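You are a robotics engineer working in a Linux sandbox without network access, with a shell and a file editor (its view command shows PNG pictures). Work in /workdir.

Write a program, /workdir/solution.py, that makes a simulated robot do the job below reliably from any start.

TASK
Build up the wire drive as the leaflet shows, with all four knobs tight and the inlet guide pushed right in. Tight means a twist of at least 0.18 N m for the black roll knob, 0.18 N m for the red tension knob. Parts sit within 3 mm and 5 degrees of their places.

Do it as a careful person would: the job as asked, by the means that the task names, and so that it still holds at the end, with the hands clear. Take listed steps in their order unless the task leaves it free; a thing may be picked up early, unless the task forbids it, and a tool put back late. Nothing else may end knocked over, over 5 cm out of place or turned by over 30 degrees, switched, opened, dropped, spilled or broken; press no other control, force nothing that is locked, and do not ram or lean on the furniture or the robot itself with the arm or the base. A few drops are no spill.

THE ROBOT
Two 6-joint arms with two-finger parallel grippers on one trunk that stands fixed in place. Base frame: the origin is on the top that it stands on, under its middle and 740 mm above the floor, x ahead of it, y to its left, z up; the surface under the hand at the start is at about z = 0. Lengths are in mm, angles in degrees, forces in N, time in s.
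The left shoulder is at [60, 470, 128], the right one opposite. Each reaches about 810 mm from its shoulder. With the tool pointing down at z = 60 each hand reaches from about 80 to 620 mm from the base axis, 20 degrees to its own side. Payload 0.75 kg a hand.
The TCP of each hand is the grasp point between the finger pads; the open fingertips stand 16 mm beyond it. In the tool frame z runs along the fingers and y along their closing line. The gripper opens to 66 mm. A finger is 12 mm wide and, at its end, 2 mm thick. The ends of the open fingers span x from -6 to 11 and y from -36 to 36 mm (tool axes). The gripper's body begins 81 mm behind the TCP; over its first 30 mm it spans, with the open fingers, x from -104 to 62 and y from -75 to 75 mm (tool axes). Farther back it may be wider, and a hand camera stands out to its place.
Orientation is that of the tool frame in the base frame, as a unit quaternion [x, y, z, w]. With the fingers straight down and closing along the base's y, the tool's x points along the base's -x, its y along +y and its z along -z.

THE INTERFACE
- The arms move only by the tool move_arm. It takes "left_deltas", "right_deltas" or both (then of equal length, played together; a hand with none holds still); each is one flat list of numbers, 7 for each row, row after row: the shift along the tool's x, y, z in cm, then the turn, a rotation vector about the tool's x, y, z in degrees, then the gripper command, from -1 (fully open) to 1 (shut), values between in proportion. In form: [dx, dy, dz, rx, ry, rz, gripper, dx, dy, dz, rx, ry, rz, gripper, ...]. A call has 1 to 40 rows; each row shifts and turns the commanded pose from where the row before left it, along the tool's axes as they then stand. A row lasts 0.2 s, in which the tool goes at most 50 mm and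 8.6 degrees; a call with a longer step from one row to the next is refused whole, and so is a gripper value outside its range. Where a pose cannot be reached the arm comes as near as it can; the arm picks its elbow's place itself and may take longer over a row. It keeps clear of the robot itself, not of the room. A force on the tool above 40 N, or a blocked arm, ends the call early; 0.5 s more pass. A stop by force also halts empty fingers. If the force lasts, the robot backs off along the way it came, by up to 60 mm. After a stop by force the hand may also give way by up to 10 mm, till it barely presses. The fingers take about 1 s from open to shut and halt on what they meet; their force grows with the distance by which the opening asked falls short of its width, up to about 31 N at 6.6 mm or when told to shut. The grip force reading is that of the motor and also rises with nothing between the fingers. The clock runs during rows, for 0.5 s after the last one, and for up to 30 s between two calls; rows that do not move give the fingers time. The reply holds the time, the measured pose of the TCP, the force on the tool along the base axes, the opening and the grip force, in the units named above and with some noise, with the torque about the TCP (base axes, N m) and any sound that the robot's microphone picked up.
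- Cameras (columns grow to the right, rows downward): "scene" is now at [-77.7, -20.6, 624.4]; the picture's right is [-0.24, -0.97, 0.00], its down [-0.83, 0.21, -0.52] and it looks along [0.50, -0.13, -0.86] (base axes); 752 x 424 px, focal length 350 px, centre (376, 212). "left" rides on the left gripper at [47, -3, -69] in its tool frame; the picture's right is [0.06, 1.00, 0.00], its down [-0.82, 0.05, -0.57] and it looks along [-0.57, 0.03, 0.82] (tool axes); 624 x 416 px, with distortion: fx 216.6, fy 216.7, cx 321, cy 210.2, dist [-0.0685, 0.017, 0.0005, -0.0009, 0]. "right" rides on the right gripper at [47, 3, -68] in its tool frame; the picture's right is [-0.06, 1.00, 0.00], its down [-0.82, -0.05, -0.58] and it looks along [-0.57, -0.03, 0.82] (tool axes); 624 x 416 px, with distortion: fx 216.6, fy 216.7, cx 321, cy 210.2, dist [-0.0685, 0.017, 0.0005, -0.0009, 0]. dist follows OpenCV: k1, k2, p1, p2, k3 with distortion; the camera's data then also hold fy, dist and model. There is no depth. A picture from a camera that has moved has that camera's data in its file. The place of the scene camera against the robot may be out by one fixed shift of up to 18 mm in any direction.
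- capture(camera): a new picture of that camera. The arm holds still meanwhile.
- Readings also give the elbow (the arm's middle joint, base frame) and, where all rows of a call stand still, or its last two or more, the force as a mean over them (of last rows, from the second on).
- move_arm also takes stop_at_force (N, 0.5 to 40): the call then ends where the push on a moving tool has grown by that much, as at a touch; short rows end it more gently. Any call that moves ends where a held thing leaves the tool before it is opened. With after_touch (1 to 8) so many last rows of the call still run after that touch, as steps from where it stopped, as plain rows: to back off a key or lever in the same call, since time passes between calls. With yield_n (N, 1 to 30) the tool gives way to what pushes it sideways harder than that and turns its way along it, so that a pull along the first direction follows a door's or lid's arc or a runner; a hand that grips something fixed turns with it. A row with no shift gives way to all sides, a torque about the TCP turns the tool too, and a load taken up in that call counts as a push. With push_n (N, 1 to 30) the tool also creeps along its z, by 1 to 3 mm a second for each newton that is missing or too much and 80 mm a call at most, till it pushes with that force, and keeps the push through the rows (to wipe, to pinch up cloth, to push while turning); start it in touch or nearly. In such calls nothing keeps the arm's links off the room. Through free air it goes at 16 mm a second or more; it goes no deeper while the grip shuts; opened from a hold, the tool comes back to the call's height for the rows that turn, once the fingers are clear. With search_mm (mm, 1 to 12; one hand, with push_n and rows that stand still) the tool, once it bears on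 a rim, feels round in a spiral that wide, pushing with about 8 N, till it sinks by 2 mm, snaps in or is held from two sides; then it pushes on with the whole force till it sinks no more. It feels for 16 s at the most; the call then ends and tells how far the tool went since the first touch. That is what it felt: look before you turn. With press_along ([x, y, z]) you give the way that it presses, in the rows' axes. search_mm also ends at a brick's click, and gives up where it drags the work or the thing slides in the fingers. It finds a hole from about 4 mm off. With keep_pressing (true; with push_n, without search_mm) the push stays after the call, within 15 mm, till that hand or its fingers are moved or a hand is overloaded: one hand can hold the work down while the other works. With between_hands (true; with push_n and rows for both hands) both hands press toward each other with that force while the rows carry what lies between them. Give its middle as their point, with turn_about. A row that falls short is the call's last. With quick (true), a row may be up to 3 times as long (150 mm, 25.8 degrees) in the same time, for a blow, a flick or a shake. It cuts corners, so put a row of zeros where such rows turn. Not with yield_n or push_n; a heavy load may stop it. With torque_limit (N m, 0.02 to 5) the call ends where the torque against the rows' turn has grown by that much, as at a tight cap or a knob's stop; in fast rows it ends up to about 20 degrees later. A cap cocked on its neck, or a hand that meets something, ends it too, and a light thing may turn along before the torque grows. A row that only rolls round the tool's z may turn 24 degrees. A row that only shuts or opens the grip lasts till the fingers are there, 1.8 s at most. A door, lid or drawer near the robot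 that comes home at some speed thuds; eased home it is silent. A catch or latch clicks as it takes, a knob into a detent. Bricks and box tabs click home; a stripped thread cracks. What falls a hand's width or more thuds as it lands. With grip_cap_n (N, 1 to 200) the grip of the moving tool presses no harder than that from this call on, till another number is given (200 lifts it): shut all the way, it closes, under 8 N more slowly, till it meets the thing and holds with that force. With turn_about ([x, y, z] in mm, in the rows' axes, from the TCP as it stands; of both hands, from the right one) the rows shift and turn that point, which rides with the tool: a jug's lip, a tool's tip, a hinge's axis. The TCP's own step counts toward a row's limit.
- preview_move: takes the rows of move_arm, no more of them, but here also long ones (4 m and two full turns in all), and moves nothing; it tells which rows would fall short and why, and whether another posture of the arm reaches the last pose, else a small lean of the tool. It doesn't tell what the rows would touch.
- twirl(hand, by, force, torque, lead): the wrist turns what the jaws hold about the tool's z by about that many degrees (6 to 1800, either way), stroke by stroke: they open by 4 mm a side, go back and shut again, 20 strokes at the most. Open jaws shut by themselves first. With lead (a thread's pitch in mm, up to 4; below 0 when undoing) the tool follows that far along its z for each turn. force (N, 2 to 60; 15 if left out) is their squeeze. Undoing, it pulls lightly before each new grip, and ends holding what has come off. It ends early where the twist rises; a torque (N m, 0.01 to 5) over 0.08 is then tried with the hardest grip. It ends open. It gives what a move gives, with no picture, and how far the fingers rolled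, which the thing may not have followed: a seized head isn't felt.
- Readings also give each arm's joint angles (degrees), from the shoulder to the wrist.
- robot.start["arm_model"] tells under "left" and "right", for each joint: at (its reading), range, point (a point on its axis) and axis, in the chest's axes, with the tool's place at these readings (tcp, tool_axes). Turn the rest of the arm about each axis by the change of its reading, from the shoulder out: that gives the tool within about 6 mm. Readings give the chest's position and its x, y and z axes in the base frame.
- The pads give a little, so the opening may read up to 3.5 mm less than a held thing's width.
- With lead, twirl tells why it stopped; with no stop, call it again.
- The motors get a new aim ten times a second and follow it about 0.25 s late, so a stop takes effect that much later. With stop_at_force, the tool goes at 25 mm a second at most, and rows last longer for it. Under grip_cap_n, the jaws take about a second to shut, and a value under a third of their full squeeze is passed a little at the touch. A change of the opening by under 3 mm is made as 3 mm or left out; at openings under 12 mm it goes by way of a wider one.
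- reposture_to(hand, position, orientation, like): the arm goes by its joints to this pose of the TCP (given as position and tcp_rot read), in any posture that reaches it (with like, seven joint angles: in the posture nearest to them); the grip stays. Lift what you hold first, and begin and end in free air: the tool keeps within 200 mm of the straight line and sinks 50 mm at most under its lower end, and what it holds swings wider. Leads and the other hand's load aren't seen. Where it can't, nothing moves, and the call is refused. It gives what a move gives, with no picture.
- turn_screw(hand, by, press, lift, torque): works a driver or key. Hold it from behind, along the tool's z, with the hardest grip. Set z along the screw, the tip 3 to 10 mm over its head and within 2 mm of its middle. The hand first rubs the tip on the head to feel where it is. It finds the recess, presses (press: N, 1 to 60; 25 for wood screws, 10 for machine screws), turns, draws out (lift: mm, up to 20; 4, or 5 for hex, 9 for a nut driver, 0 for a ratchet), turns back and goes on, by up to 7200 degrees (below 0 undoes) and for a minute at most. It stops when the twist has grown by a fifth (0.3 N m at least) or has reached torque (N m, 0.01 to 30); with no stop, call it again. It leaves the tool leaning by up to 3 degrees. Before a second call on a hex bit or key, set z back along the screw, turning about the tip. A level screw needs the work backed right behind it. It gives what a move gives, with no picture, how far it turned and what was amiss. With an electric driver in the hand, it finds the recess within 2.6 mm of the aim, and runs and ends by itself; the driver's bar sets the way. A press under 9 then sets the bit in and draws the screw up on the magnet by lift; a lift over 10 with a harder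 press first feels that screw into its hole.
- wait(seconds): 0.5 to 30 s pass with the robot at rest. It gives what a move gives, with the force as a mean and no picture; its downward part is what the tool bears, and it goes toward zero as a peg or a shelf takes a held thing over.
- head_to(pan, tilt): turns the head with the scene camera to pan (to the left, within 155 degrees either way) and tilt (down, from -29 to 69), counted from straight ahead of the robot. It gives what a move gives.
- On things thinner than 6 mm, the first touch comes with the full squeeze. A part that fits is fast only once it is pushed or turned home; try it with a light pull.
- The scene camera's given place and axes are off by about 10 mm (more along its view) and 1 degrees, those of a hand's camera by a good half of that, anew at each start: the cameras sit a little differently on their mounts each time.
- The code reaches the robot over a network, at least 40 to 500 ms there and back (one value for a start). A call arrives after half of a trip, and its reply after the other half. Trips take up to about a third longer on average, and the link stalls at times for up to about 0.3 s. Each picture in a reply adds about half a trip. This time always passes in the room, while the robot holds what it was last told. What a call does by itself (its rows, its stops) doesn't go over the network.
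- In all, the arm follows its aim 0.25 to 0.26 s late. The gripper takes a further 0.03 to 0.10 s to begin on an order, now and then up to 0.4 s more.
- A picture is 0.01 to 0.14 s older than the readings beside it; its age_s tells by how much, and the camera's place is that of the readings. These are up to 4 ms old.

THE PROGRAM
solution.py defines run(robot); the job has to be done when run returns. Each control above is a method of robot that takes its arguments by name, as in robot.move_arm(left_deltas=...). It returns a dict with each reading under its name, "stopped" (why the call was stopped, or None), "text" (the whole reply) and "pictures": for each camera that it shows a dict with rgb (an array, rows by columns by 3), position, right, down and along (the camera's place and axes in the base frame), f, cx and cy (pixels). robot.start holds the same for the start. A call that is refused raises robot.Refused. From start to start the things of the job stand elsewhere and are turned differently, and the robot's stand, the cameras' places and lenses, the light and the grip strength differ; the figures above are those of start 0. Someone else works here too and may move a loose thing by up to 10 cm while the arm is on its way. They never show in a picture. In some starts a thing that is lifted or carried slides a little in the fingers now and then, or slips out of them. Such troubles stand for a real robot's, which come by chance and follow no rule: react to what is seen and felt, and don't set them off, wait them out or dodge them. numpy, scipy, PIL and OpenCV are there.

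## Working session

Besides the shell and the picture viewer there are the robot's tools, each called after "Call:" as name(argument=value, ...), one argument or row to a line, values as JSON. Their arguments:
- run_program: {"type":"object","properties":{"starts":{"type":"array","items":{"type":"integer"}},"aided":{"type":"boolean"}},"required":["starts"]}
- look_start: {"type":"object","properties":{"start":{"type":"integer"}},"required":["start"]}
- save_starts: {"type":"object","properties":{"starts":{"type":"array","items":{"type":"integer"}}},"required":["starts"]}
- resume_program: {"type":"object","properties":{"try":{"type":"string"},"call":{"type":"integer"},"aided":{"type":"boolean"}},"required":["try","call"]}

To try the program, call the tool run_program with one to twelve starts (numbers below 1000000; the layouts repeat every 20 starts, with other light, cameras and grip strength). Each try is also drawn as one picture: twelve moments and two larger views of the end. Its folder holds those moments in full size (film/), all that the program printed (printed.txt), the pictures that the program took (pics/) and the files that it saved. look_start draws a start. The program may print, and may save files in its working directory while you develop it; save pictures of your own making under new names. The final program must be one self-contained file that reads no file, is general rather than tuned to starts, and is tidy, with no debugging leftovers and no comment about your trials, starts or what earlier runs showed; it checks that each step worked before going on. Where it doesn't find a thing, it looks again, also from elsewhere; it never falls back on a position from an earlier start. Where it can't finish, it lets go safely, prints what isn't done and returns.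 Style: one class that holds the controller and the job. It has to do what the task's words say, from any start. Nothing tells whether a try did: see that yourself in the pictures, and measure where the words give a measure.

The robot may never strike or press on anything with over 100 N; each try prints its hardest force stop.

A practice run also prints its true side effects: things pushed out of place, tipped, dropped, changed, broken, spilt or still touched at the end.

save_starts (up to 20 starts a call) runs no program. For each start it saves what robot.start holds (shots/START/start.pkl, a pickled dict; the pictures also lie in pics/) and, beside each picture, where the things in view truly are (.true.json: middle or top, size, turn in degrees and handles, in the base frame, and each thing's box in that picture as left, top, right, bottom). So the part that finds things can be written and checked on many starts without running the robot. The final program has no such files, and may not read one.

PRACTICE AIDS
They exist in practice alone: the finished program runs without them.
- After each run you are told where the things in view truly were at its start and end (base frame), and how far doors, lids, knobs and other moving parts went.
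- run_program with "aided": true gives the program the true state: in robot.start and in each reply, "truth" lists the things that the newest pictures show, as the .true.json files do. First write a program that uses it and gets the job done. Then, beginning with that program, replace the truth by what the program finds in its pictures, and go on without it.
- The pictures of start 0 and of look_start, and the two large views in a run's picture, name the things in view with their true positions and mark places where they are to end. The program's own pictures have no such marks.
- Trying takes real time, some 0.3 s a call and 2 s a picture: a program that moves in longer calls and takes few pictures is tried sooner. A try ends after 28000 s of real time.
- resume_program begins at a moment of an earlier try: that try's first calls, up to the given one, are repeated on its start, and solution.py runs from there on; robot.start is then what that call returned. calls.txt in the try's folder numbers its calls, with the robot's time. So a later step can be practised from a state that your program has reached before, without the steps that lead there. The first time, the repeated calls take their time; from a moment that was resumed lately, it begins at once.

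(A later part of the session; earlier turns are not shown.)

```bash
cd /workdir/src; cat d_ctrl.py
```

```text
# ---------------------------------------------------------------- the controller and the job

CALIBRATION_VIEWS = [(0, 75, 260), (45, 60, 220), (90, 45, 220), (90, 70, 190), (135, 60, 200),
                     (180, 75, 200), (0, 50, 200), (-45, 70, 200), (60, 30, 230)]
SURVEY_VIEWS = [(400, 330, 0), (430, 120, 40), (430, 0, 110), (220, 60, 70), (130, 200, 130)]
HEAD_POSES = [(0, 60), (20, 55), (-20, 55), (0, 69)]
STROKE = (-160, 165)  # The wrist's angles at the two ends of a turn of a knob.
THREAD_PITCH = 1.25
TIGHT, WRIST_FRICTION = 0.18, 0.12  # N m


class WireDriveBuilder:
    def __init__(self, robot):
        self.robot = robot
        self.now = robot.start
        self.opening = {hand: 66.0 for hand in SIDE}
        self.lag = {hand: np.zeros(6) for hand in SIDE}
        # The drive's x, y, z and yaw; then for each arm six joint offsets and its camera's mounting error.
        self.state = np.zeros(28)
        self.doubt = spread(30, 30, 1, 4, *[1.5, 1.5, 1.5, 3, 3, 3, 8, 8, 8, 0.7, 0.7, 0.7] * 2)
        self.wood, self.scene_error = {}, np.eye(4)
        self.steps, self.leaflet, self.fitted, self.loose = list(STEPS), [], [], []
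        self.held = dict.fromkeys(SIDE)

    # ------------------------------------------------------------ what the robot knows of itself

    def arm_errors(self, hand, state=None):
        state = self.state if state is None else state
        return state[4:16] if hand == 'left' else state[16:]

    def drive(self, state=None):
        state = self.state if state is None else state
        return shift(*state[:3]) @ turn('z', state[3])

    def mount(self, hand, state=None):
        return CAMERA_MOUNT[hand] @ twist(self.arm_errors(hand, state)[6:])

    def angles(self, hand):
        """The joint angles as read; the tool's pose gives them more finely than the list of joints."""
        pose = shift(*self.now[hand + '_position'])
        pose[:3, :3] = Rotation.from_quat(self.now[hand + '_tcp_rot']).as_matrix()
        q = joints(hand, pose)
        return np.delete(self.now[hand + '_joint angles'], 2) if q is None else q

    def pose_at(self, hand, q, state=None):
        return forward(hand, q + self.arm_errors(hand, state)[:6])

    def tool(self, hand, state=None):
        return self.pose_at(hand, self.angles(hand), state)

    def camera(self, hand, state=None):
        return self.tool(hand, state) @ self.mount(hand, state)

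    def width(self, hand):
        return self.now[hand + '_width']

    def solve(self, hand, pose, margin=2):
        """The joint readings at which the tool truly has that pose; None if it is out of reach."""
        q = joints(hand, pose)
        if q is None:
            return None
        q = q - self.arm_errors(hand)[:6]
        inside = (q > JOINT_LOW + margin).all() and (q < JOINT_HIGH - margin).all()
        return q if inside and q[2] > ELBOW_BEND + 4 * margin else None

    # ------------------------------------------------------------ moving

    def rows(self, hand, path, hold=0):
        """The rows that take the joints along the path, each joint led by as much as its friction."""
        q, lag = self.angles(hand), self.lag[hand]
        moving = np.ptp([q, *path], axis=0) > 0.03
        grip = float(1 - self.opening[hand] / 33)
        aim, rows = motor_aim(hand, q, lag), []
        for following in path:
            lag = np.where(moving, -np.sign(following - q), lag)
            q, before, aim = following, aim, motor_aim(hand, following, lag)
            rows.append([*map(float, np.round(untwist(inv(before) @ aim), 4) / [10, 10, 10, 1, 1, 1]), grip])
        return rows + [[0.0] * 6 + [grip]] * hold, lag

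    def follow(self, hand, path, hold=1, **options):
        """Runs the path; returns whether it ran to its end."""
        rows, self.lag[hand] = self.rows(hand, path, hold)
        for first in range(0, len(rows), 40):
            self.now = self.robot.move_arm(**{hand + '_deltas': sum(rows[first:first + 40], [])}, **options)
            if self.now['stopped']:
                return False
        return True

    def path(self, hand, goal, step, start=None):
        """Joint readings on a straight way to the goal, easing in and out, with at most step mm a row."""
        q0, q1 = self.angles(hand) if start is None else start, self.solve(hand, goal, 0.5)
        if q1 is None:
            raise RuntimeError('a pose is out of reach of the %s arm' % hand)
        origin = self.pose_at(hand, q0)
        count = int(1.3 * max(apart(origin, goal), 6 * abs(q1 - q0).max(),
                              5 * np.linalg.norm(untwist(inv(origin) @ goal)[3:])) / step) + 1
        pace = np.minimum(np.minimum(np.arange(count) + 1, np.arange(count, 0, -1)), 3)
        path = []
        for share in np.cumsum(pace) / pace.sum():
            blend = q0 + (q1 - q0) * share
            pose = self.pose_at(hand, blend)
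            pose[:3, 3] = origin[:3, 3] + (goal - origin)[:3, 3] * share
            if apart(origin, goal) < 130:
                pose[:3, :3] = self.lean_between(origin, goal, pose, share)
            q = self.solve(hand, pose, 0.5)
            path.append(blend if q is None or abs(q - blend).max() > 40 else q)
        return path

    @staticmethod
    def lean_between(origin, goal, pose, share):
        """The pose's axes, leant so that its z lies that share of the way between the origin's and the goal's."""
        wanted = unit(origin[:3, 2] + (goal - origin)[:3, 2] * share)
        return cv2.Rodrigues(np.cross(pose[:3, 2], wanted))[0] @ pose[:3, :3]

    def move(self, hand, goal, step=25, **options):
        return self.follow(hand, self.path(hand, goal, step), **options)

    def settle(self, hand, goal, within=0.4, tries=5):
        """Corrects the tool's place till it is that near the goal sideways."""
        for _ in range(tries):
            miss = self.tool(hand)[:3, 3] - goal[:3, 3]
            if np.hypot(*miss[:2]) < within and abs(miss[2]) < 3 * within:
                break
            self.move(hand, goal, 10)

    def set_jaws(self, hand, opening, hold=0, **options):
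        self.opening[hand] = float(np.clip(opening, 0, 66))
        self.follow(hand, [], hold=1 + hold, **options)

    def roll(self, hand):
        return SIDE[hand] * self.angles(hand)[5]

    def rolling(self, hand, angles):
        """The path on which the wrist alone turns to those angles, clockwise as the tool looks."""
        return [np.r_[self.angles(hand)[:5], SIDE[hand] * angle] for angle in angles]

    def roll_to(self, hand, angle, step=23, **options):
        count = int(abs(angle - self.roll(hand)) / step) + 1
        return self.follow(hand, self.rolling(hand, np.linspace(self.roll(hand), angle, count + 1)[1:]), **options)

    def press(self, hand, direction, force, path=(), hold=2, **options):
        """Pushes in that direction (base axes) with that force, while following the path."""
        ahead = self.solve(hand, shift(*3 * direction) @ self.tool(hand), -5)
        along = unit((inv(forward(hand, self.angles(hand))) @ forward(hand, ahead))[:3, 3])
        self.lag[hand] = np.where(abs(ahead - self.angles(hand)) > 0.05, np.sign(self.angles(hand) - ahead),
                                  self.lag[hand])
        return self.follow(hand, list(path), hold, push_n=force, press_along=along.tolist(), **options)

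    def robot_allows(self, hand, path):
        """Whether the arm can go that way without meeting the robot itself."""
        rows, _ = self.rows(hand, path[::-1][::len(path) // 24 + 1][::-1])
        return 'every row is in reach' in self.robot.preview_move(**{hand + '_deltas': sum(rows, [])})

    def obstacles(self, *without):
        shapes = [shape_of(part) for part in self.loose if not any(part is other for other in without)]
        return sum(shapes, placed(DRIVE + self.fitted, self.drive()) + self.leaflet)

    def room(self, tools, opening, obstacles, load=None):
        """For each pose of the tool, the least distance of the hand and its load from the obstacles."""
        points, margins = hand_points(opening)
        if load is not None:
            corners = hull(placed(SHAPES[load['kind']], load['grip']))
            points, margins = np.vstack([points, corners]), np.r_[margins, np.zeros(len(corners))]
        points = np.array([apply(tool, points) for tool in tools])
        low, high = points.min((0, 1)) - 30, points.max((0, 1)) + 30
        near = [solid for solid in obstacles
                if np.linalg.norm(np.clip(solid['at'][:3, 3], low, high) - solid['at'][:3, 3]) < solid['size']]
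        gaps = gap_to(near, points.reshape(-1, 3)).reshape(len(tools), -1)
        return (np.minimum(gaps, points[..., 2] + 30 * (margins < 5)) - margins).min(1)

    def raised(self, hand, pose, height):
        """The pose lifted to that height, and drawn toward the shoulder as far as the arm's reach needs."""
        back = unit((shoulder(hand) - pose[:3, 3]) * [1, 1, 0])
        for pull in range(0, 200, 4):
            lifted = shift(*back[:2] * pull, max(0, height - pose[2, 3])) @ pose
            if self.solve(hand, lifted, 3) is not None:
                return lifted
        return pose

    def way_out(self, hand, pose, obstacles):
        """The pose, shifted aside if something hangs over it, from which the tool can rise straight up."""
        for aside in [0 * UP] + [turn('z', angle)[:3, 0] * far for far in (20, 40) for angle in range(0, 360, 45)]:
            stops = np.array([0 * UP, aside / 2] + [aside + height * UP for height in range(0, 72, 6)])
            room = self.room([shift(*stop) @ pose for stop in stops], self.width(hand), obstacles, self.held[hand])
            needed = np.minimum(10, room[0] + 0.2 * np.linalg.norm(stops, axis=1))
            if min(room - needed) > -2 and self.solve(hand, shift(*aside) @ pose) is not None:
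                return shift(*aside) @ pose
        return pose

    def route(self, hand, goal):
        """The lowest way to the goal that keeps clear of the things and of the robot; None if there is none."""
        start, obstacles, routes = self.tool(hand), self.obstacles(), []
        first, last = self.way_out(hand, start, obstacles), self.way_out(hand, goal, obstacles)
        ways = [[]] * int(apart(start, goal) < 90)
        for places in ([], [(300, 230)], [(330, 100)], [(330, 380)]):
            stops = [first, *[self.facing(hand, [x, -y * SIDE[hand], 0]) for x, y in places], last]
            ways += [[first, *[self.raised(hand, stop, height) for stop in stops], last]
                     for height in (95, 135, 175, 215)]
        for stops in ways:
            path = [self.angles(hand)]
            for stop in [*stops, goal]:
                if stop is goal or abs(untwist(inv(self.pose_at(hand, path[-1])) @ stop)).max() > 3:
                    path += self.path(hand, stop, 28, path[-1])
            tools = [self.pose_at(hand, q) for q in path]
            room = self.room(tools, self.width(hand), obstacles, self.held[hand])
            lack = max(min(14, room[0] + 0.2 * apart(tool, start), room[-1] + 0.2 * apart(tool, goal)) - gap
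                       for tool, gap in zip(tools, room))
            if lack < 2 and self.robot_allows(hand, path[1:]):
                return path[1:]
            if lack >= 2 and room.min() > min(5, room[0], room[-1]) - 1.5:
                routes.append((lack, path[1:]))
        return next((path for _, path in sorted(routes, key=lambda route: route[0])
                     if self.robot_allows(hand, path)), None)

    @staticmethod
    def facing(hand, place):
        """A tool that points down at that place with its wrist at rest."""
        return shift(*place) @ turn('z', np.degrees(np.arctan2(*(place - shoulder(hand))[1::-1]))) @ DOWN

    def travel(self, hand, goal):
        path = self.route(hand, goal)
        if path is None:
            raise RuntimeError('the %s hand has no clear way' % hand)
        if not self.follow(hand, path, hold=2):
            raise RuntimeError(self.now['stopped'])

    def rest_pose(self, hand):
        return shift(250, -370 * SIDE[hand], 240) @ DOWN

    def park(self, hand):
        if apart(self.tool(hand), self.rest_pose(hand)) > 30:
            path = self.route(hand, self.rest_pose(hand))
            if path is None or not self.follow(hand, path):
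                self.move(hand, self.raised(hand, self.tool(hand), 240))
                self.move(hand, self.rest_pose(hand))

    # ------------------------------------------------------------ looking

    def look(self, camera):
        view = dict(self.robot.capture(camera=camera)['pictures'][camera])
        view['edges'] = edge_channels(view['rgb'])
        if camera in SIDE:
            view['pose'] = self.camera(camera)
            view['free'] = ~finger_mask(view, self.mount(camera), self.width(camera))
        else:
            view['pose'] = shift(*view['position'])
            axes = np.transpose([view['right'], view['down'], view['along']])
            view['pose'][:3, :3] = Rotation.from_matrix(axes).as_matrix()
            view['pose'] = self.scene_error @ view['pose']
            view['free'] = np.ones(view['rgb'].shape[:2], bool)
        if camera not in self.wood:
            self.wood[camera] = wood_tone(view)
        view['like'] = likenesses(view['rgb'], self.wood[camera])
        return view

    def linearise(self, predict, state):
        pose = predict(state)
        slopes = [untwist(inv(pose) @ predict(state + d)) / 0.01 for d in np.eye(len(state)) * 0.01]
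        return pose, np.transpose(slopes)

    def learn(self, predict, noise, fit):
        """Fits a pose that the state predicts, and corrects the state by it (a Kalman step)."""
        prior, slopes = self.linearise(predict, self.state)
        expected = slopes @ self.doubt @ slopes.T + noise
        pose, covariance, share = fit(prior, expected)
        if share < 0.6:
            return prior, share
        measured = np.linalg.inv(np.linalg.inv(covariance) - 0.999999 * np.linalg.inv(expected))
        seen = pose @ twist(measured @ np.linalg.solve(expected, untwist(inv(prior) @ pose)))
        state = self.state
        for _ in range(3):
            prior, slopes = self.linearise(predict, state)
            gain = self.doubt @ slopes.T @ np.linalg.inv(slopes @ self.doubt @ slopes.T + noise + measured)
            state = self.state + gain @ (untwist(inv(prior) @ seen) + slopes @ (state - self.state))
        doubt = self.doubt - gain @ slopes @ self.doubt
        self.state, self.doubt = state, (doubt + doubt.T) / 2
        return pose, share

    def see_fingers(self, hand):
        """Finds how the hand's camera sits, from its own fingers in the picture."""
        view = self.look(hand)
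        dark = -np.clip(view['edges'][..., 0], 0, 90)
        edges = finger_edges(self.width(hand))

        def fit(prior, expected):
            def edges_at(pose):
                return edges[lookup(np.ones(dark.shape, bool), project(view, apply(pose, edges[:, :3])))]
            return fit_edges(view, edges_at, prior, expected, (24, 16, 8, 4), (2.5, 2), dark)
        return self.learn(lambda state: inv(self.mount(hand, state)), spread(*[0.15] * 3, *[0.05] * 3), fit)[1]

    def see_drive(self, hand, view, screens=()):
        """The drive's pose as this hand sees it from where it stands, and how well the picture fits."""
        def fit(prior, expected):
            unsure, start, coarse = np.sqrt(expected.diagonal()[:3].max()), None, ()
            if unsure > 4:
                start, coarse = inv(view['pose']) @ find_drive(view)[0], (25, 15, 8)
            elif unsure > 1:
                coarse = (12, 6)
            first, cool = prior if start is None else start, -view['edges'][..., 1].copy()
            if coarse:
                first = fit_edges(view, lambda pose: visible_edges(view, [PLATE], pose, BLOCKS + hidden),
                                  prior, expected, coarse, (), cool, first)[0]
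            return fit_edges(view, lambda pose: visible_edges(view, DRIVE, pose, hidden + self.fitted),
                             prior, expected, (), (6, 3, 2, 2) if coarse else (4, 2.5, 2), start=first)
        hidden = placed(screens, inv(self.drive()))
        camera = self.camera(hand)
        pose, share = self.learn(lambda state: inv(self.camera(hand, state)) @ self.drive(state),
                                 spread(0.3, 0.3, 0.4, 0.1, 0.1, 0.1), fit)
        view['pose'] = self.camera(hand)
        return view['pose'] @ pose, share

    def visit(self, hand, target, heading, dip, distance):
        """Brings the hand's camera to see the target from that way and distance; returns whether it could."""
        eye = shift(*target) @ turn('z', heading * SIDE[hand]) @ turn('y', dip) @ shift(-distance)
        goal = eye @ turn('y', -69) @ DOWN @ shift(-47, 0, 69)
        if goal[2, 3] < 125 or self.solve(hand, goal, 4) is None or self.room([goal], 66, self.obstacles())[0] < 20:
            return False
        path = self.route(hand, goal)
        return path is not None and self.follow(hand, path, hold=2)

    def calibrate(self, hand):
        """Learns the errors of an arm and its camera by looking at the drive from many sides."""
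        known = self.state, self.doubt
        for first in (0, 3, 6):
            self.state, self.doubt = known
            for opening in (30, 66):
                self.set_jaws(hand, opening, hold=2)
                self.see_fingers(hand)
            shares = []
            for heading, dip, distance in np.roll(CALIBRATION_VIEWS, -first, 0):
                if any(self.visit(hand, apply(self.drive(), [0, -0.7 * nearer * SIDE[hand], 55]),
                                  heading, dip, distance + 0.4 * nearer) for nearer in (0, 30, 60, 100)):
                    shares.append(self.see_drive(hand, self.look(hand))[1])
            self.note('calibrated', hand, np.array(shares))
            if np.sum(np.array(shares) > 0.6) >= max(4, 0.6 * len(shares)):
                return
        raise RuntimeError('the %s hand does not get a clear sight of the drive' % hand)
```

```bash
cd /workdir/src; sed -n 1,330p e_job.py
```

```text
    def begin(self):
        """Finds the drive, the leaflet and the parts, and learns how the arms truly stand."""
        for hand in SIDE:
            self.move(hand, self.rest_pose(hand))
        for pan, tilt in HEAD_POSES:
            self.now = self.robot.head_to(pan=pan, tilt=tilt)
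            view = self.look('scene')
            drive, score = find_drive(view)
            self.note('drive %.2f' % score, 'leaflet %.2f' % find_leaflet(view)[1])
            if score > 0.25:
                break
        else:
            raise RuntimeError('the drive is not in sight')
        self.state[:4] = *drive[:3, 3], yaw_of(drive)
        self.leaflet = placed(LEAFLET, find_leaflet(view)[0])
        for hand in SIDE:
            self.calibrate(hand)
            self.park(hand)
        self.scene_error = shift(*(self.drive()[:2, 3] - drive[:2, 3] - [3, 0]))
        self.leaflet = placed(self.leaflet, self.scene_error)
        self.survey()

    # ------------------------------------------------------------ the loose parts

    def see_standing(self, view, kind, pose, colour, screens):
        """A part on the table as its edges show it near that pose; None if they don't bear it out."""
        doubt, best = spread(2, 2, 0.7, 0.3, 0.3, 6 if PERIOD[kind] else 0.01), (pose, 0.0)
        for x, y in ((0, 0), (2, 0), (-2, 0), (0, 2), (0, -2)):
            best = max(best, self.see_shape(view, kind, shift(x, y) @ pose, doubt, screens), key=lambda fit: fit[1])
            if best[1] > 0.9 * CLEARNESS[kind] or colour < 0.5:
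                break
        clearness = min(1.1, best[1] / CLEARNESS[kind])
        part = dict(kind=kind, pose=levelled(best[0]), score=colour * clearness)
        on_table = middle_of(part)[0, 0] < 570 and gap_to(screens, middle_of(part))[0] > 5
        return part if on_table and clearness > 0.7 and part['score'] > 0.42 else None

    def notice(self, view, wanted=None):
        """Brings the list of loose parts up to date with this picture; the wanted one stays only if it is seen."""
        built, eye = placed(DRIVE + self.fitted, self.drive()), view['pose'][:3, 3]
        view['clear'] = view['free'] & ~covered(view, built + self.leaflet)
        found, kept = find_parts(view, {step['kind'] for step in self.steps}), []
        for part in self.loose:
            shown = seen_at(view, view['clear'], hull(shape_of(part))).mean()
            if part is wanted or shown > 0.9 and np.linalg.norm(middle_of(part) - eye) < 1.8 * eye[2]:
                turns = (0, -10, 10) if PERIOD[part['kind']] else (0,)
                pose, colour = best_match(view, part['kind'], part['pose'], 9, turns)
                found += [(part['kind'], pose, max(colour, 0.55))] * int(colour > 0.15)
                if part is wanted or colour < 0.25:
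                    continue
            kept.append(part)
        seen = [part for part in (self.see_standing(view, *sighting, built) for sighting in found) if part]
        if wanted: self.note('loose', [(p['kind'], p['pose'][:3, 3], round(yaw_of(p['pose'])), round(p['score'], 2)) for p in seen if overlap(p, wanted)][:1])
        kept = [part for part in kept if not any(new['kind'] == part['kind'] and overlap(new, part) for new in seen)]
        self.loose = []
        for part in sorted(kept + seen, key=lambda p: -p['score'] - 0.3 * (p['kind'] == 'pressure arm')):
            if not any(overlap(part, other) for other in self.loose):
                self.loose.append(part)

    def forget(self, part):
        self.loose = [other for other in self.loose if not overlap(part, other)]

    def missing(self):
        """The kinds of which fewer parts are known than are still needed."""
        needed, known = [step['kind'] for step in self.steps], [part['kind'] for part in self.loose]
        return {kind for kind in needed if known.count(kind) < needed.count(kind)}

    def survey(self, thorough=False):
        """Looks the table over with the head, and then with the hands for as long as parts are missing."""
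        for hand in SIDE:
            self.park(hand)
        self.notice(self.look('scene'))
        self.note('survey', self.missing(), [(p['kind'][:7], *p['pose'][:2, 3].round(), round(p['score'], 2)) for p in self.loose])
        for hand in SIDE:
            for x, y, heading in SURVEY_VIEWS:
                if (thorough or self.missing()) and self.visit(hand, [x, -y * SIDE[hand], 0], heading, 60, 300):
                    self.notice(self.look(hand))
                    self.note('survey', hand, x, y, self.missing(), len(self.loose))
            self.park(hand)

    def see_shape(self, view, kind, pose, doubt, screens=(), reach=5):
        """Fits a part's edges in the picture; returns its pose and the share of them that was found."""
        def fit(shape):
            return fit_edges(view, lambda at: visible_edges(view, shape, at, hidden),
                             inv(view['pose']) @ pose, doubt, (), (reach, 3, 2, 2))
        hidden = placed(screens, inv(pose))
        shapes = [SHAPES[kind]] + [ROLLED_INLET] * (kind == 'inlet guide')
        found, _, share = max(map(fit, shapes), key=lambda result: result[2])
        return view['pose'] @ found, share

    def see_loose(self, hand, part):
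        """Looks at a part from nearby; returns it as now seen, or None if it is not there."""
        self.notice(self.look(hand), part)
        return next((other for other in self.loose if other['kind'] == part['kind']
                     and np.linalg.norm(middle_of(other) - middle_of(part)) < 25), None)

    def holds(self, hand):
        return self.held[hand] is not None and -5 < self.width(hand) - self.held[hand]['width'] < 3

    def see_held(self, hand, view):
        """Finds how the held part sits in the fingers; returns whether the picture shows it."""
        if not self.holds(hand):
            raise RuntimeError('the part is not in the fingers')
        part, tool = self.held[hand], view['pose'] @ inv(self.mount(hand))
        kind = part['kind']
        doubt = spread_at(spread(2, 0.5, 1.5, 1, 0.7 if 'knob' in kind else 3, 1.5), part['grip'])
        pose, share = self.see_shape(view, kind, tool @ part['grip'], doubt)
        if share < 0.8 * CLEARNESS[kind]:
            fits = [self.see_shape(view, kind, tool @ slide @ part['grip'], doubt) for slide in SLIDES]
            pose, share = max([(pose, share)] + [fit for fit in fits if fit[1] > share + 0.12], key=lambda fit: fit[1])
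        self.note('held', kind, 'share %.2f' % share, untwist(inv(tool) @ pose @ inv(part['grip'])), 'w', self.width(hand))
        if share < 0.6 * CLEARNESS[kind]:
            return False
        part['grip'] = inv(tool) @ pose
        return True

    def see_seated(self, hand, step):
        """The seat under the step's part and the part's distance from it; None if the part is not seen there."""
        view = self.look(hand)
        drive, _ = self.see_drive(hand, view, placed(SHAPES[step['kind']], self.drive() @ step['seat']))
        doubt = spread(*(0.3 + 2 * step['out']), 0.3, 0.3, 0.3)
        fits = [self.see_shape(view, step['kind'], drive @ shift(*step['out'] * gap) @ step['seat'], doubt,
                               placed(self.fitted + BLOCKS, drive), 4) for gap in np.arange(0, step['depth'], 3.5)]
        pose, share = max(fits, key=lambda fit: fit[1])
        gap = (inv(drive @ step['seat']) @ pose)[:3, 3] @ step['out']
        self.note('seated %.1f share %.2f' % (gap, share))
        return (shift(*-gap * step['out']) @ pose, gap) if share > 0.63 * CLEARNESS[step['kind']] else None

    # ------------------------------------------------------------ choosing how to hold a part

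    def strain(self, hand, tool):
        """A cost for a pose of the tool that grows near the ends of the arm's range."""
        q = self.solve(hand, tool, 3)
        if q is None:
            return np.inf
        return (max(0, 55 - q[2]) / 15 + max(0, abs(q[5]) - 120) / 30
                + max(0, q[2] - 140) / 4 + max(0, q[0] - 73) / 2)

    def stances(self, hand, kind, grip, pose, way, obstacles, taking=False):
        """The tool's poses with their costs, cheapest first, in which it can hold a part there and leave that way."""
        found = []
        for angle in range(0, 360, PERIOD[kind] or 15):
            square = pose @ turn('z', angle) @ inv(grip['pose'])
            pivot = shift(*(square @ FINGERTIPS)[:3, 3])
            for skew in grip['skews'] if taking else (0,):
                tool = pivot @ turn('z', skew) @ inv(pivot) @ square
                cost = (self.strain(hand, tool) + self.strain(hand, shift(*way) @ tool)) / 2 + abs(skew) / 3
                found += [(cost, tool)] * int(cost < np.inf)
        if not found:
            return []
        room = np.minimum(*[self.room([shift(*way * share) @ tool for _, tool in found], grip['width'] + 9, obstacles)
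                            for share in (0, 0.5)])
        return sorted([(cost + max(0, 6 - gap) / 2, tool) for (cost, tool), gap in zip(found, room) if gap > -0.5],
                      key=lambda stance: stance[0])

    def options(self, kind, pose, way, obstacles, among=None):
        """The stances of each hand and grip (by its number) that can hold a part there; all of them to take it."""
        keys = [(hand, n) for hand in SIDE for n in range(len(GRIPS[kind]))] if among is None else among
        found = {(hand, n): self.stances(hand, kind, GRIPS[kind][n], pose, way, obstacles, among is None)
                 for hand, n in keys}
        return {key: stances for key, stances in found.items() if stances}

    def seat_options(self, step):
        among = [(hand, n) for hand in SIDE for n, grip in enumerate(GRIPS[step['kind']]) if grip['fits']]
        return self.options(step['kind'], self.drive() @ step['seat'], step['out'] * (step['depth'] + 8),
                            self.obstacles(), among)

    def take_options(self, part):
        return self.options(part['kind'], part['pose'], LIFT, self.obstacles(part))

    @staticmethod
    def pairings(part, takes, puts, cost=0.0):
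        """A plan for each hand and grip that can both take the part and put it."""
        ways, cost = GRIPS[part['kind']], cost + 10 * max(0, 0.6 - part['score'])
        return [dict(part=part, hand=hand, grip=ways[n], takes=takes[hand, n], puts=puts[hand, n],
                     cost=cost + ways[n]['cost'] + takes[hand, n][0][0] + puts[hand, n][0][0])
                for hand, n in takes if (hand, n) in puts]

    @staticmethod
    def free_spots(kind, obstacles, near):
        """Poses on the table, the nearest first, at which a part would stand well clear of other things."""
        corners = hull(SHAPES[kind])
        places = np.mgrid[140:480:20, -340:341:20, 10:11].reshape(3, -1).T
        places = places[gap_to(obstacles, places) > np.linalg.norm(np.ptp(corners, axis=0)[:2]) / 2 + 30]
        spots = []
        for place in places[np.argsort(np.linalg.norm(places - near, axis=1))]:
            if all(np.linalg.norm(place - other) > 40 for other in spots):
                spots.append(place)
        return [shift(x, y) @ turn('z', angle) @ shift(*-corners.mean(0)[:2])
                for x, y, _ in spots for angle in range(0, PERIOD[kind] or 1, 45)]

    def detours(self, part, seats, avoid=()):
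        """Plans that set the part down at a free place from which it can be brought to its seat."""
        takes, obstacles, plans = self.take_options(part), self.obstacles(part), []
        for spot in self.free_spots(part['kind'], [*obstacles, *avoid], [220, 0, 0]) if takes else ():
            onward = self.pairings(part, self.options(part['kind'], spot, LIFT, obstacles, seats), seats)
            if onward:
                puts = self.options(part['kind'], spot, LIFT, obstacles, takes)
                plans += self.pairings(part, takes, puts, 5 + min(plan['cost'] for plan in onward))
            if len(plans) > 60:
                break
        return [dict(plan, staging=True) for plan in plans]

    def clearings(self, part):
        """Plans that move a neighbour out of the way of a part."""
        plans, hemmed = [], len(self.take_options(part))
        for other in self.loose:
            steps = [step for step in self.steps if step['kind'] == other['kind']]
            if other is not part and steps and apart(other['pose'], part['pose']) < 150:
                gain = len(self.options(part['kind'], part['pose'], LIFT, self.obstacles(part, other))) - hemmed
                cost = apart(other['pose'], part['pose']) / 20 + 10 * (gain == 0)
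                detours = self.detours(other, self.seat_options(steps[0]), [rod(110, 0, 20, 'wood', part['pose'])])
                plans += [dict(plan, cost=plan['cost'] + cost) for plan in detours]
        return plans

    def allowed(self, hand, stances):
        """The first of the stances that the arm can take without meeting the robot itself."""
        self.park(OTHER[hand])
        for _, tool in stances[:6]:
            path = self.path(hand, self.raised(hand, tool, 150), 120)
            if self.robot_allows(hand, path + self.path(hand, tool, 60, path[-1])):
                return tool
        return None

    def first_allowed(self, plans):
        for plan in sorted(plans, key=lambda plan: plan['cost'])[:10]:
            plan['take'] = self.allowed(plan['hand'], plan['takes'])
            plan['put'] = None if plan['take'] is None else self.allowed(plan['hand'], plan['puts'])
            if plan['put'] is not None:
                return plan
        return None

    def choose(self, step):
        """The best plan that brings a part to the step's seat, or helps toward that; None if there is none."""
        seats, parts = self.seat_options(step), [part for part in self.loose if part['kind'] == step['kind']][:3]
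        direct = [plan for part in parts for plan in self.pairings(part, self.take_options(part), seats)]
        return (self.first_allowed([plan for plan in direct if plan['cost'] < 8])
                or self.first_allowed(direct + [plan for part in parts for plan in self.detours(part, seats)])
                or self.first_allowed([plan for part in parts for plan in self.clearings(part)]))

    # ------------------------------------------------------------ taking and setting down

    def grasp(self, hand, kind, grip, tool):
        """Lowers the open fingers round a part and shuts them on it."""
        if self.tool(hand)[2, 3] > tool[2, 3] + 12:
            self.set_jaws(hand, grip['width'] + 13)
            self.settle(hand, shift(*LIFT * 0.8) @ tool, 1.5, 2)
            if not self.move(hand, shift(z=4) @ tool, 8, stop_at_force=20):
                self.rise(hand)
                raise RuntimeError('the fingers met something on their way down')
        self.settle(hand, tool, 0.9, 7)
        self.note('at grasp', untwist(inv(tool) @ self.tool(hand)))
        self.set_jaws(hand, 0, hold=2)
        seen = inv(self.tool(hand)) @ tool @ grip['pose']
        self.held[hand] = dict(kind=kind, width=grip['width'], meant=grip, on_seat=False,
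                               grip=shift(y=(grip['pose'] - seen)[1, 3]) @ seen)
        if not self.holds(hand):
            raise RuntimeError('the fingers did not get hold of the part')

    def take(self, plan):
        """Picks the part up; returns False if it no longer lies as the plan has it."""
        hand, grip = plan['hand'], plan['grip']
        self.set_jaws(hand, grip['width'] + 26)
        self.travel(hand, shift(*LIFT) @ plan['take'])
        part = self.see_loose(hand, plan['part'])
        if part is None:
            if self.missing():
                self.survey()
            return False
        stances = self.stances(hand, part['kind'], grip, part['pose'], LIFT, self.obstacles(part), True)
        tools = [tool for _, tool in stances if apart(tool, plan['take']) < 20
                 and np.linalg.norm(untwist(inv(tool) @ plan['take'])[3:]) < (15 if PERIOD[part['kind']] else 8)]
        if not tools:
            return False
        self.grasp(hand, part['kind'], grip, tools[0])
        self.forget(part)
        self.move(hand, shift(z=20) @ tools[0], 6, hold=2)
        self.check_grip(hand, self.look(hand))
        return True

    def check_grip(self, hand, view):
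        """Makes sure that the held part is seen, and has not slid too far in the fingers to be fitted."""
        if not self.see_held(hand, view):
            raise RuntimeError('it does not show how the part sits in the fingers')
        part = self.held[hand]
        slid = inv(part['meant']['pose']) @ part['grip']
        aside, askew = (3, 5) if 'knob' in part['kind'] else (12, 16)
        if np.hypot(*slid[:2, 3]) > aside or tilt_of(slid) > askew:
            raise RuntimeError('the part sits badly in the fingers')

    def rise(self, hand):
        self.move(hand, self.raised(hand, self.tool(hand), self.tool(hand)[2, 3] + LIFT[2]), 8, hold=2)

    def let_go(self, hand):
        """Opens the fingers a little and lifts them clear."""
        self.set_jaws(hand, self.width(hand) + 10, hold=2)
        self.held[hand] = None
        self.rise(hand)

    def set_down(self, hand, tool):
        """Puts the held part on the table, with the tool in that pose."""
        self.travel(hand, shift(*LIFT) @ tool)
        part = self.held[hand]
        self.see_held(hand, self.look(hand))
        lowest = hull(placed(SHAPES[part['kind']], tool @ part['grip']))[:, 2].min()
        self.move(hand, shift(z=8 - lowest) @ tool, 8, stop_at_force=20)
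        self.move(hand, shift(z=-1 - lowest) @ tool, 2, stop_at_force=15)
        place = levelled(self.tool(hand) @ part['grip'])
        self.note('set down', untwist(self.tool(hand) @ part['grip']), self.now[hand + '_wrist_force'])
        place[2, 3] = 0
        self.let_go(hand)
        self.loose.append(dict(kind=part['kind'], pose=place, score=0.9))
        self.see_loose(hand, self.loose[-1])

    def put_aside(self, hand):
        """Sets the held part down at the nearest free place."""
        part, obstacles = self.held[hand], self.obstacles()
        for spot in self.free_spots(part['kind'], obstacles, self.tool(hand)[:3, 3]):
            stances = self.stances(hand, part['kind'], part['meant'], spot, LIFT, obstacles)
            tool = self.allowed(hand, [stance for stance in stances if stance[0] < 1.5])
            if tool is not None:
                return self.set_down(hand, tool)
        raise RuntimeError('there is no place to set the part down')

    def empty_hands(self):
        """Leaves both hands empty and clear of the things; returns whether a part has been lost."""
        lost = False
        for hand in SIDE:
            if self.holds(hand) and self.held[hand]['on_seat']:
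                self.let_go(hand)
            elif self.holds(hand):
```

```bash
cd /workdir/src; sed -n '331,$p' e_job.py; cat dev.py; cat e6.py
```

```text
                self.put_aside(hand)
            elif self.held[hand] is not None:
                self.held[hand], lost = None, True
                self.rise(hand)
        return lost

    # ------------------------------------------------------------ fitting

    def aim(self, hand, step):
        """Looks at the held part and the drive; returns the part's seat, turned as the part is held."""
        view, part = self.look(hand), self.held[hand]
        self.check_grip(hand, view)
        drive, _ = self.see_drive(hand, view, placed(SHAPES[part['kind']], self.tool(hand) @ part['grip']))
        seat = drive @ step['seat']
        angle, period = yaw_of(inv(seat) @ self.tool(hand) @ part['grip']), PERIOD[part['kind']]
        return seat @ turn('z', angle - (wrap(angle, period) if period else 0))

    def lead(self, hand, step, seat, gap, pace=6, **options):
        """Brings the held part to that distance from its seat."""
        self.move(hand, shift(*step['out'] * gap) @ seat @ inv(self.held[hand]['grip']), pace, **options)

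    def offset(self, hand, step, seat):
        """How far the held part still is from its seat, and how far its leading end lies to the side."""
        end = [0, -28.8, 8] if step['kind'] == 'inlet guide' else [0, 0, 0]
        miss = apply(self.tool(hand) @ self.held[hand]['grip'], end) - apply(seat, end)
        return miss @ step['out'], np.linalg.norm(np.cross(miss, step['out']))

    def line_up(self, hand, step, seat):
        """Brings the part to the mouth of its seat, always from one side, so that friction plays no tricks."""
        for attempt in range(8):
            for gap in (9, 5, 1.5)[attempt == 0:]:
                self.lead(hand, step, seat, step['depth'] + gap)
            self.note('lined', untwist(inv(seat) @ self.tool(hand) @ self.held[hand]['grip']), '%.1f' % self.offset(hand, step, seat)[1])
            if self.offset(hand, step, seat)[1] < 0.8 + 0.1 * attempt:
                break

    def ease(self, hand, step):
        """Takes the push off a part."""
        self.press(hand, -step['out'], 1, hold=5, yield_n=1)

    def hover(self, plan, step):
        """Brings the hand to where it has the seat before it, well clear of the drive."""
        tool = shift(*step['out'] * (step['depth'] + 8)) @ plan['put']
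        self.travel(plan['hand'], self.raised(plan['hand'], tool, tool[2, 3] + 12))

    def start_thread(self, hand, step):
        """Gives a knob its first turn; returns whether it then holds against a light pull."""
        self.press(hand, -UP, 3, self.rolling(hand, np.linspace(self.roll(hand), STROKE[1], 16)[1:]))
        before = self.tool(hand)
        self.press(hand, UP, 5, hold=3)
        self.note('pulled %.1f' % (self.tool(hand) - before)[2, 3], self.now[hand + '_wrist_force'])
        return self.holds(hand) and apart(before, self.tool(hand)) < 5

    def enter(self, plan, step):
        """Starts the held part on its seat."""
        hand = plan['hand']
        for attempt in range(5):
            self.hover(plan, step)
            self.lead(hand, step, self.aim(hand, step), step['depth'] + 8)
            seat = plan['seat'] = self.aim(hand, step)
            self.line_up(hand, step, seat)
            if step['out'] is LEFT:
                self.lead(hand, step, seat, step['depth'] - 7, 2, stop_at_force=15)
            self.press(hand, -step['out'], 8, search_mm=3 if attempt < 2 else 6)
            self.see_held(hand, self.look(hand))
            self.note('pressed', untwist(inv(seat) @ self.tool(hand) @ self.held[hand]['grip']), self.now[hand + '_wrist_force'])
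            gap = self.offset(hand, step, seat)[0]
            if self.start_thread(hand, step) if 'knob' in step['kind'] else gap < step['depth'] - 4:
                self.held[hand]['on_seat'], plan['gap'] = True, gap
                return
            if gap + 5 > self.offset(hand, step, seat)[0]:
                self.ease(hand, step)
                self.lead(hand, step, seat, step['depth'] + 10)
        raise RuntimeError('the part does not go onto its seat')

    def regrip(self, plan, step):
        """Takes hold of a part that stands on its seat."""
        hand = plan['hand']
        plan['seat'], plan['gap'] = self.see_seated(hand, step) or (plan['seat'], plan['gap'])
        moved = (plan['seat'] - plan['put'] @ plan['grip']['pose'])[:3, 3]
        self.grasp(hand, step['kind'], plan['grip'], shift(*moved + plan['gap'] * step['out']) @ plan['put'])
        self.held[hand]['on_seat'] = True
        plan['seat'] = shift(*moved) @ plan['put'] @ plan['grip']['pose']

    def work_home(self, plan, step):
        """Pushes a started part home; a round one is turned to and fro, and the inlet guide pushed firmly."""
        hand = plan['hand']
        if not self.holds(hand):
            self.regrip(plan, step)
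        seat, firm = plan['seat'], step['out'] is LEFT
        turns = np.array([4, 8, 12, 8, 4, 0, -4, -8, -12, -8, -4, 0]) * (not PERIOD[step['kind']])
        for force in (14, 20) if firm else (5, 8, 10):
            gap = self.offset(hand, step, seat)[0]
            if gap < 1.5 and not firm:
                break
            if gap > 3 and tilt_of(inv(seat) @ self.tool(hand) @ self.held[hand]['grip']) > 2 and not firm:
                self.lead(hand, step, seat, gap, 2, stop_at_force=20)
            grip = self.held[hand]['grip']
            path = [self.solve(hand, self.tool(hand) @ grip @ turn('z', angle) @ inv(grip), 0) for angle in turns]
            self.press(hand, -step['out'], force, [q for q in path if q is not None])
            self.see_held(hand, self.look(hand))
            self.note('worked', force, untwist(inv(seat) @ self.tool(hand) @ self.held[hand]['grip']), self.now[hand + '_wrist_force'])
        self.ease(hand, step)
        self.let_go(hand)
        seen = self.see_seated(hand, step)
        if seen is None or seen[1] > (2 if firm else 2.8):
            raise RuntimeError('the part is not seen to be home')

    def tighten(self, hand):
        """Turns a knob on in small steps; returns whether the twist has risen well over what is asked."""
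        peak = 0.0
        for _ in range(14):
            if peak > 2 * TIGHT or self.roll(hand) > STROKE[1]:
                break
            self.roll_to(hand, self.roll(hand) + 4, 2, hold=2)
            peak = max(peak, -np.dot(self.now[hand + '_moment'], self.tool(hand)[:3, 2]))
            self.note('  twist %.2f' % -np.dot(self.now[hand + '_moment'], self.tool(hand)[:3, 2]), 'roll %.0f' % self.roll(hand))
        return peak > TIGHT + WRIST_FRICTION and self.holds(hand)

    def screw_home(self, plan, step):
        """Turns a started knob down, stroke by stroke, till it is tight."""
        hand = plan['hand']
        if self.holds(hand):
            self.ease(hand, step)
        for _ in range(12):
            self.set_jaws(hand, plan['grip']['width'] + 11, hold=1)
            self.held[hand] = None
            self.roll_to(hand, STROKE[0])
            self.regrip(plan, step)
            free = self.roll_to(hand, STROKE[1], 23 if plan['gap'] > 2.2 else 14, torque_limit=0.12)
            self.note('stroke', 'roll %.0f' % self.roll(hand), self.now[hand + '_wrist_force'], self.width(hand), self.now[hand + '_grasp_force'])
            plan['gap'] = max(0, plan['gap'] - THREAD_PITCH * (self.roll(hand) - STROKE[0]) / 360)
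            if not self.holds(hand):
                raise RuntimeError('the fingers came off the knob')
            if not free and plan['gap'] < 2.5 and self.tighten(hand):
                return self.let_go(hand)
        raise RuntimeError('the knob does not get tight')

    # ------------------------------------------------------------ the job

    def fetch(self, step):
        """Gets the step's part into a hand that can fit it; returns the plan, or None if there is none."""
        surveys = 0
        for _ in range(14):
            plan = self.choose(step)
            if plan is None:
                self.note('no plan')
                if surveys == 3:
                    break
                self.survey(thorough=surveys == 1)
                surveys += 1
                continue
            self.note('plan', plan['hand'], plan['part']['kind'], 'cost %.1f' % plan['cost'], 'STAGE' if plan.get('staging') else 'fit', 'tilt %.0f' % tilt_of(plan['take'] @ DOWN), plan['take'][:3, 3], plan['put'][:3, 3])
            if not self.take(plan):
                continue
            if plan.get('staging'):
                self.set_down(plan['hand'], plan['put'])
                continue
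            if 'knob' in step['kind']:
                roll = SIDE[plan['hand']] * self.solve(plan['hand'], plan['put'], -5)[5]
                plan['put'] = plan['put'] @ turn('z', STROKE[0] - roll)
            return plan
        return None

    def is_started(self, plan, step):
        """Looks whether a part has got onto the step's seat."""
        hand, threaded = plan['hand'], 'knob' in step['kind'] and 'gap' in plan
        self.park(OTHER[hand])
        self.travel(hand, self.raised(hand, plan['put'], plan['put'][2, 3] + step['depth'] + 25))
        self.set_jaws(hand, plan['grip']['width'] + 26)
        seen = self.see_seated(hand, step)
        if seen is not None:
            plan['seat'], plan['gap'] = seen
        return seen is not None or threaded

    def install(self, step):
        """Fits the step's part and sees that it is home, trying anew after each setback."""
        plan = None
        for _ in range(8):
            try:
                lost = self.empty_hands()
                if plan is None or not self.is_started(plan, step):
                    if lost or plan and self.missing():
                        self.survey()
                    plan = None
                    plan = self.fetch(step)
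                    if plan is None:
                        break
                    self.enter(plan, step)
                return self.screw_home(plan, step) if 'knob' in step['kind'] else self.work_home(plan, step)
            except (RuntimeError, self.robot.Refused) as setback:
                print('%s: %s' % (step['kind'], setback))
                self.note('SETBACK')
        raise RuntimeError('the %s could not be fitted' % step['kind'])

    def build(self):
        try:
            self.begin()
            self.carry_on()
        except (RuntimeError, self.robot.Refused) as setback:
            print('Stopped: %s.' % setback)
        self.withdraw()

    def carry_on(self):
        while self.steps:
            step = self.steps[0]
            self.note('== STEP', step['kind'], step['seat'][:3, 3], 't=%.0f' % self.now['time_s'])
            self.install(step)
            self.fitted += placed(SHAPES[step['kind']], step['seat'])
            self.steps.pop(0)

    def withdraw(self):
        """Lets go of what is held, takes the hands away and tells how the job stands."""
        for action in (self.empty_hands, lambda: self.park('left'), lambda: self.park('right')):
            try:
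                action()
            except (RuntimeError, self.robot.Refused) as setback:
                print('While withdrawing: %s.' % setback)
        left = ', '.join(step['kind'] for step in self.steps)
        print('Not fitted: %s.' % left if left else 'The drive is built.')

    def note(self, *words):
        print('  ', *words)





import pickle, time, base64, zlib
np.set_printoptions(precision=2, suppress=True, linewidth=200, legacy='1.25')
class Spy:
    def __init__(s, r, log): s.r, s.log, s.start, s.Refused, s.truth, s.n, s.last = r, log, r.start, r.Refused, None, 0, 0
    def __getattr__(s, name):
        def call(**kw):
            s.n += 1; s.made = getattr(s, 'made', 0) if 'made' in s.__dict__ else 0; s.made += 1
            if s.made > 1250: raise KeyError('budget')
            rep = getattr(s.r, name)(**kw)
            if name == 'preview_move':
                s.log.append(dict(kind=name, args=kw, n=s.n, text=rep if isinstance(rep, str) else rep.get('text')))
                return rep
            if rep.get('truth'): s.truth = rep['truth']
            if name != 'capture':
                s.last = s.n
                s.log.append(dict(kind=name, args=kw, n=s.n, r={k: v for k, v in rep.items() if k != 'pictures'}))
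                odd = [k + ': ' + str(v) for k, v in rep.items() if 'joints allow' not in k and not k.startswith(('left_', 'right_', 'chest', 'head', 'time_s', 'text', 'pictures', 'truth', 'stops so far')) and v is not None]
                odd = [o.replace('; the commanded pose is now the measured one', '').replace('stopped: stopped in ', '').replace('it sank and bears again, or is held from two sides', 'SANK').replace(' tool went since the first touch', '') for o in odd if not o.startswith('stopped in row')]
                if odd: print('    [c%d t=%.0f]' % (s.n, rep['time_s']), *odd)
            return rep
        return call
SKIP = ('robot', 'now', 'log')
class Dev(WireDriveBuilder):
    tag = None
    def __init__(s, robot):
        s.log = []; super().__init__(Spy(robot, s.log))
    def look(s, camera):
        v = super().look(camera)
        s.npic = getattr(s, 'npic', -1) + 1
        e = {k: x for k, x in v.items() if k not in ('edges', 'free', 'like', 'clear', 'rgb')}
        e['png'] = cv2.imencode('.webp', v['rgb'], [cv2.IMWRITE_WEBP_QUALITY, 97])[1].tobytes()
        s.log.append(dict(kind='pic', h=camera, tag=s.tag, no=s.npic, view=e, state=s.state.copy(), truth=s.robot.truth, wood=s.wood[camera], held=pickle.loads(pickle.dumps(s.held)),
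                          r={k: x for k, x in s.now.items() if k not in ('pictures', 'text', 'arm_model')}, tool=s.tool(camera) if camera in SIDE else None, mount=s.mount(camera) if camera in SIDE else None))
        s.lastpic = len(s.log) - 1
        return v
    def see_fingers(s, hand):
        r = super().see_fingers(hand); r < 0.8 and print('fingers', hand, '%.2f' % r, s.arm_errors(hand)[6:]); return r
    def see_drive(s, hand, view, screens=()):
        before = s.drive(); cam = s.camera(hand); pose, share = super().see_drive(hand, view, screens)
        d = untwist(inv(inv(cam) @ before) @ inv(view['pose']) @ pose)
        if share < 0.6 or abs(d[:3]).max() > 2: print('   #%d drive' % s.npic, hand, '%.2f' % share, 'innov', d, 'W', s.state[:4])
        s.log[s.lastpic].update(drive=pose, cam=view['pose']); return pose, share
    def note(s, *w): print('  #%d' % getattr(s, 'npic', -1), *w)
    def snap(s, label):
        s.log.append(dict(kind='snap', label=label, call=s.robot.last, r={k: x for k, x in s.now.items() if k not in ('pictures', 'text', 'arm_model')}, data=zlib.compress(pickle.dumps({k: v for k, v in s.__dict__.items() if k not in SKIP}))))
    def restore(s, text, call):
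        s.__dict__.update(pickle.loads(zlib.decompress(base64.b64decode(text)))); s.robot.n = s.robot.last = call; s.steps = STEPS[12 - len(s.steps):]
    def install(s, step):
        s.snap(12 - len(s.steps)); return super().install(step)
    def save(s):
        pickle.dump(s.log, open('log.pkl', 'wb')); print('END' + ' ' * 3000)
    def things(s, name):
        t = s.robot.truth; t = t['things'] if isinstance(t, dict) else t
        return [x for x in t if name in x['name']]
def run(robot):
    b = Dev(robot)
    try: experiment(b)
    except Exception:
        import traceback; print(traceback.format_exc())
    b.save()
def experiment(b): b.build()
```

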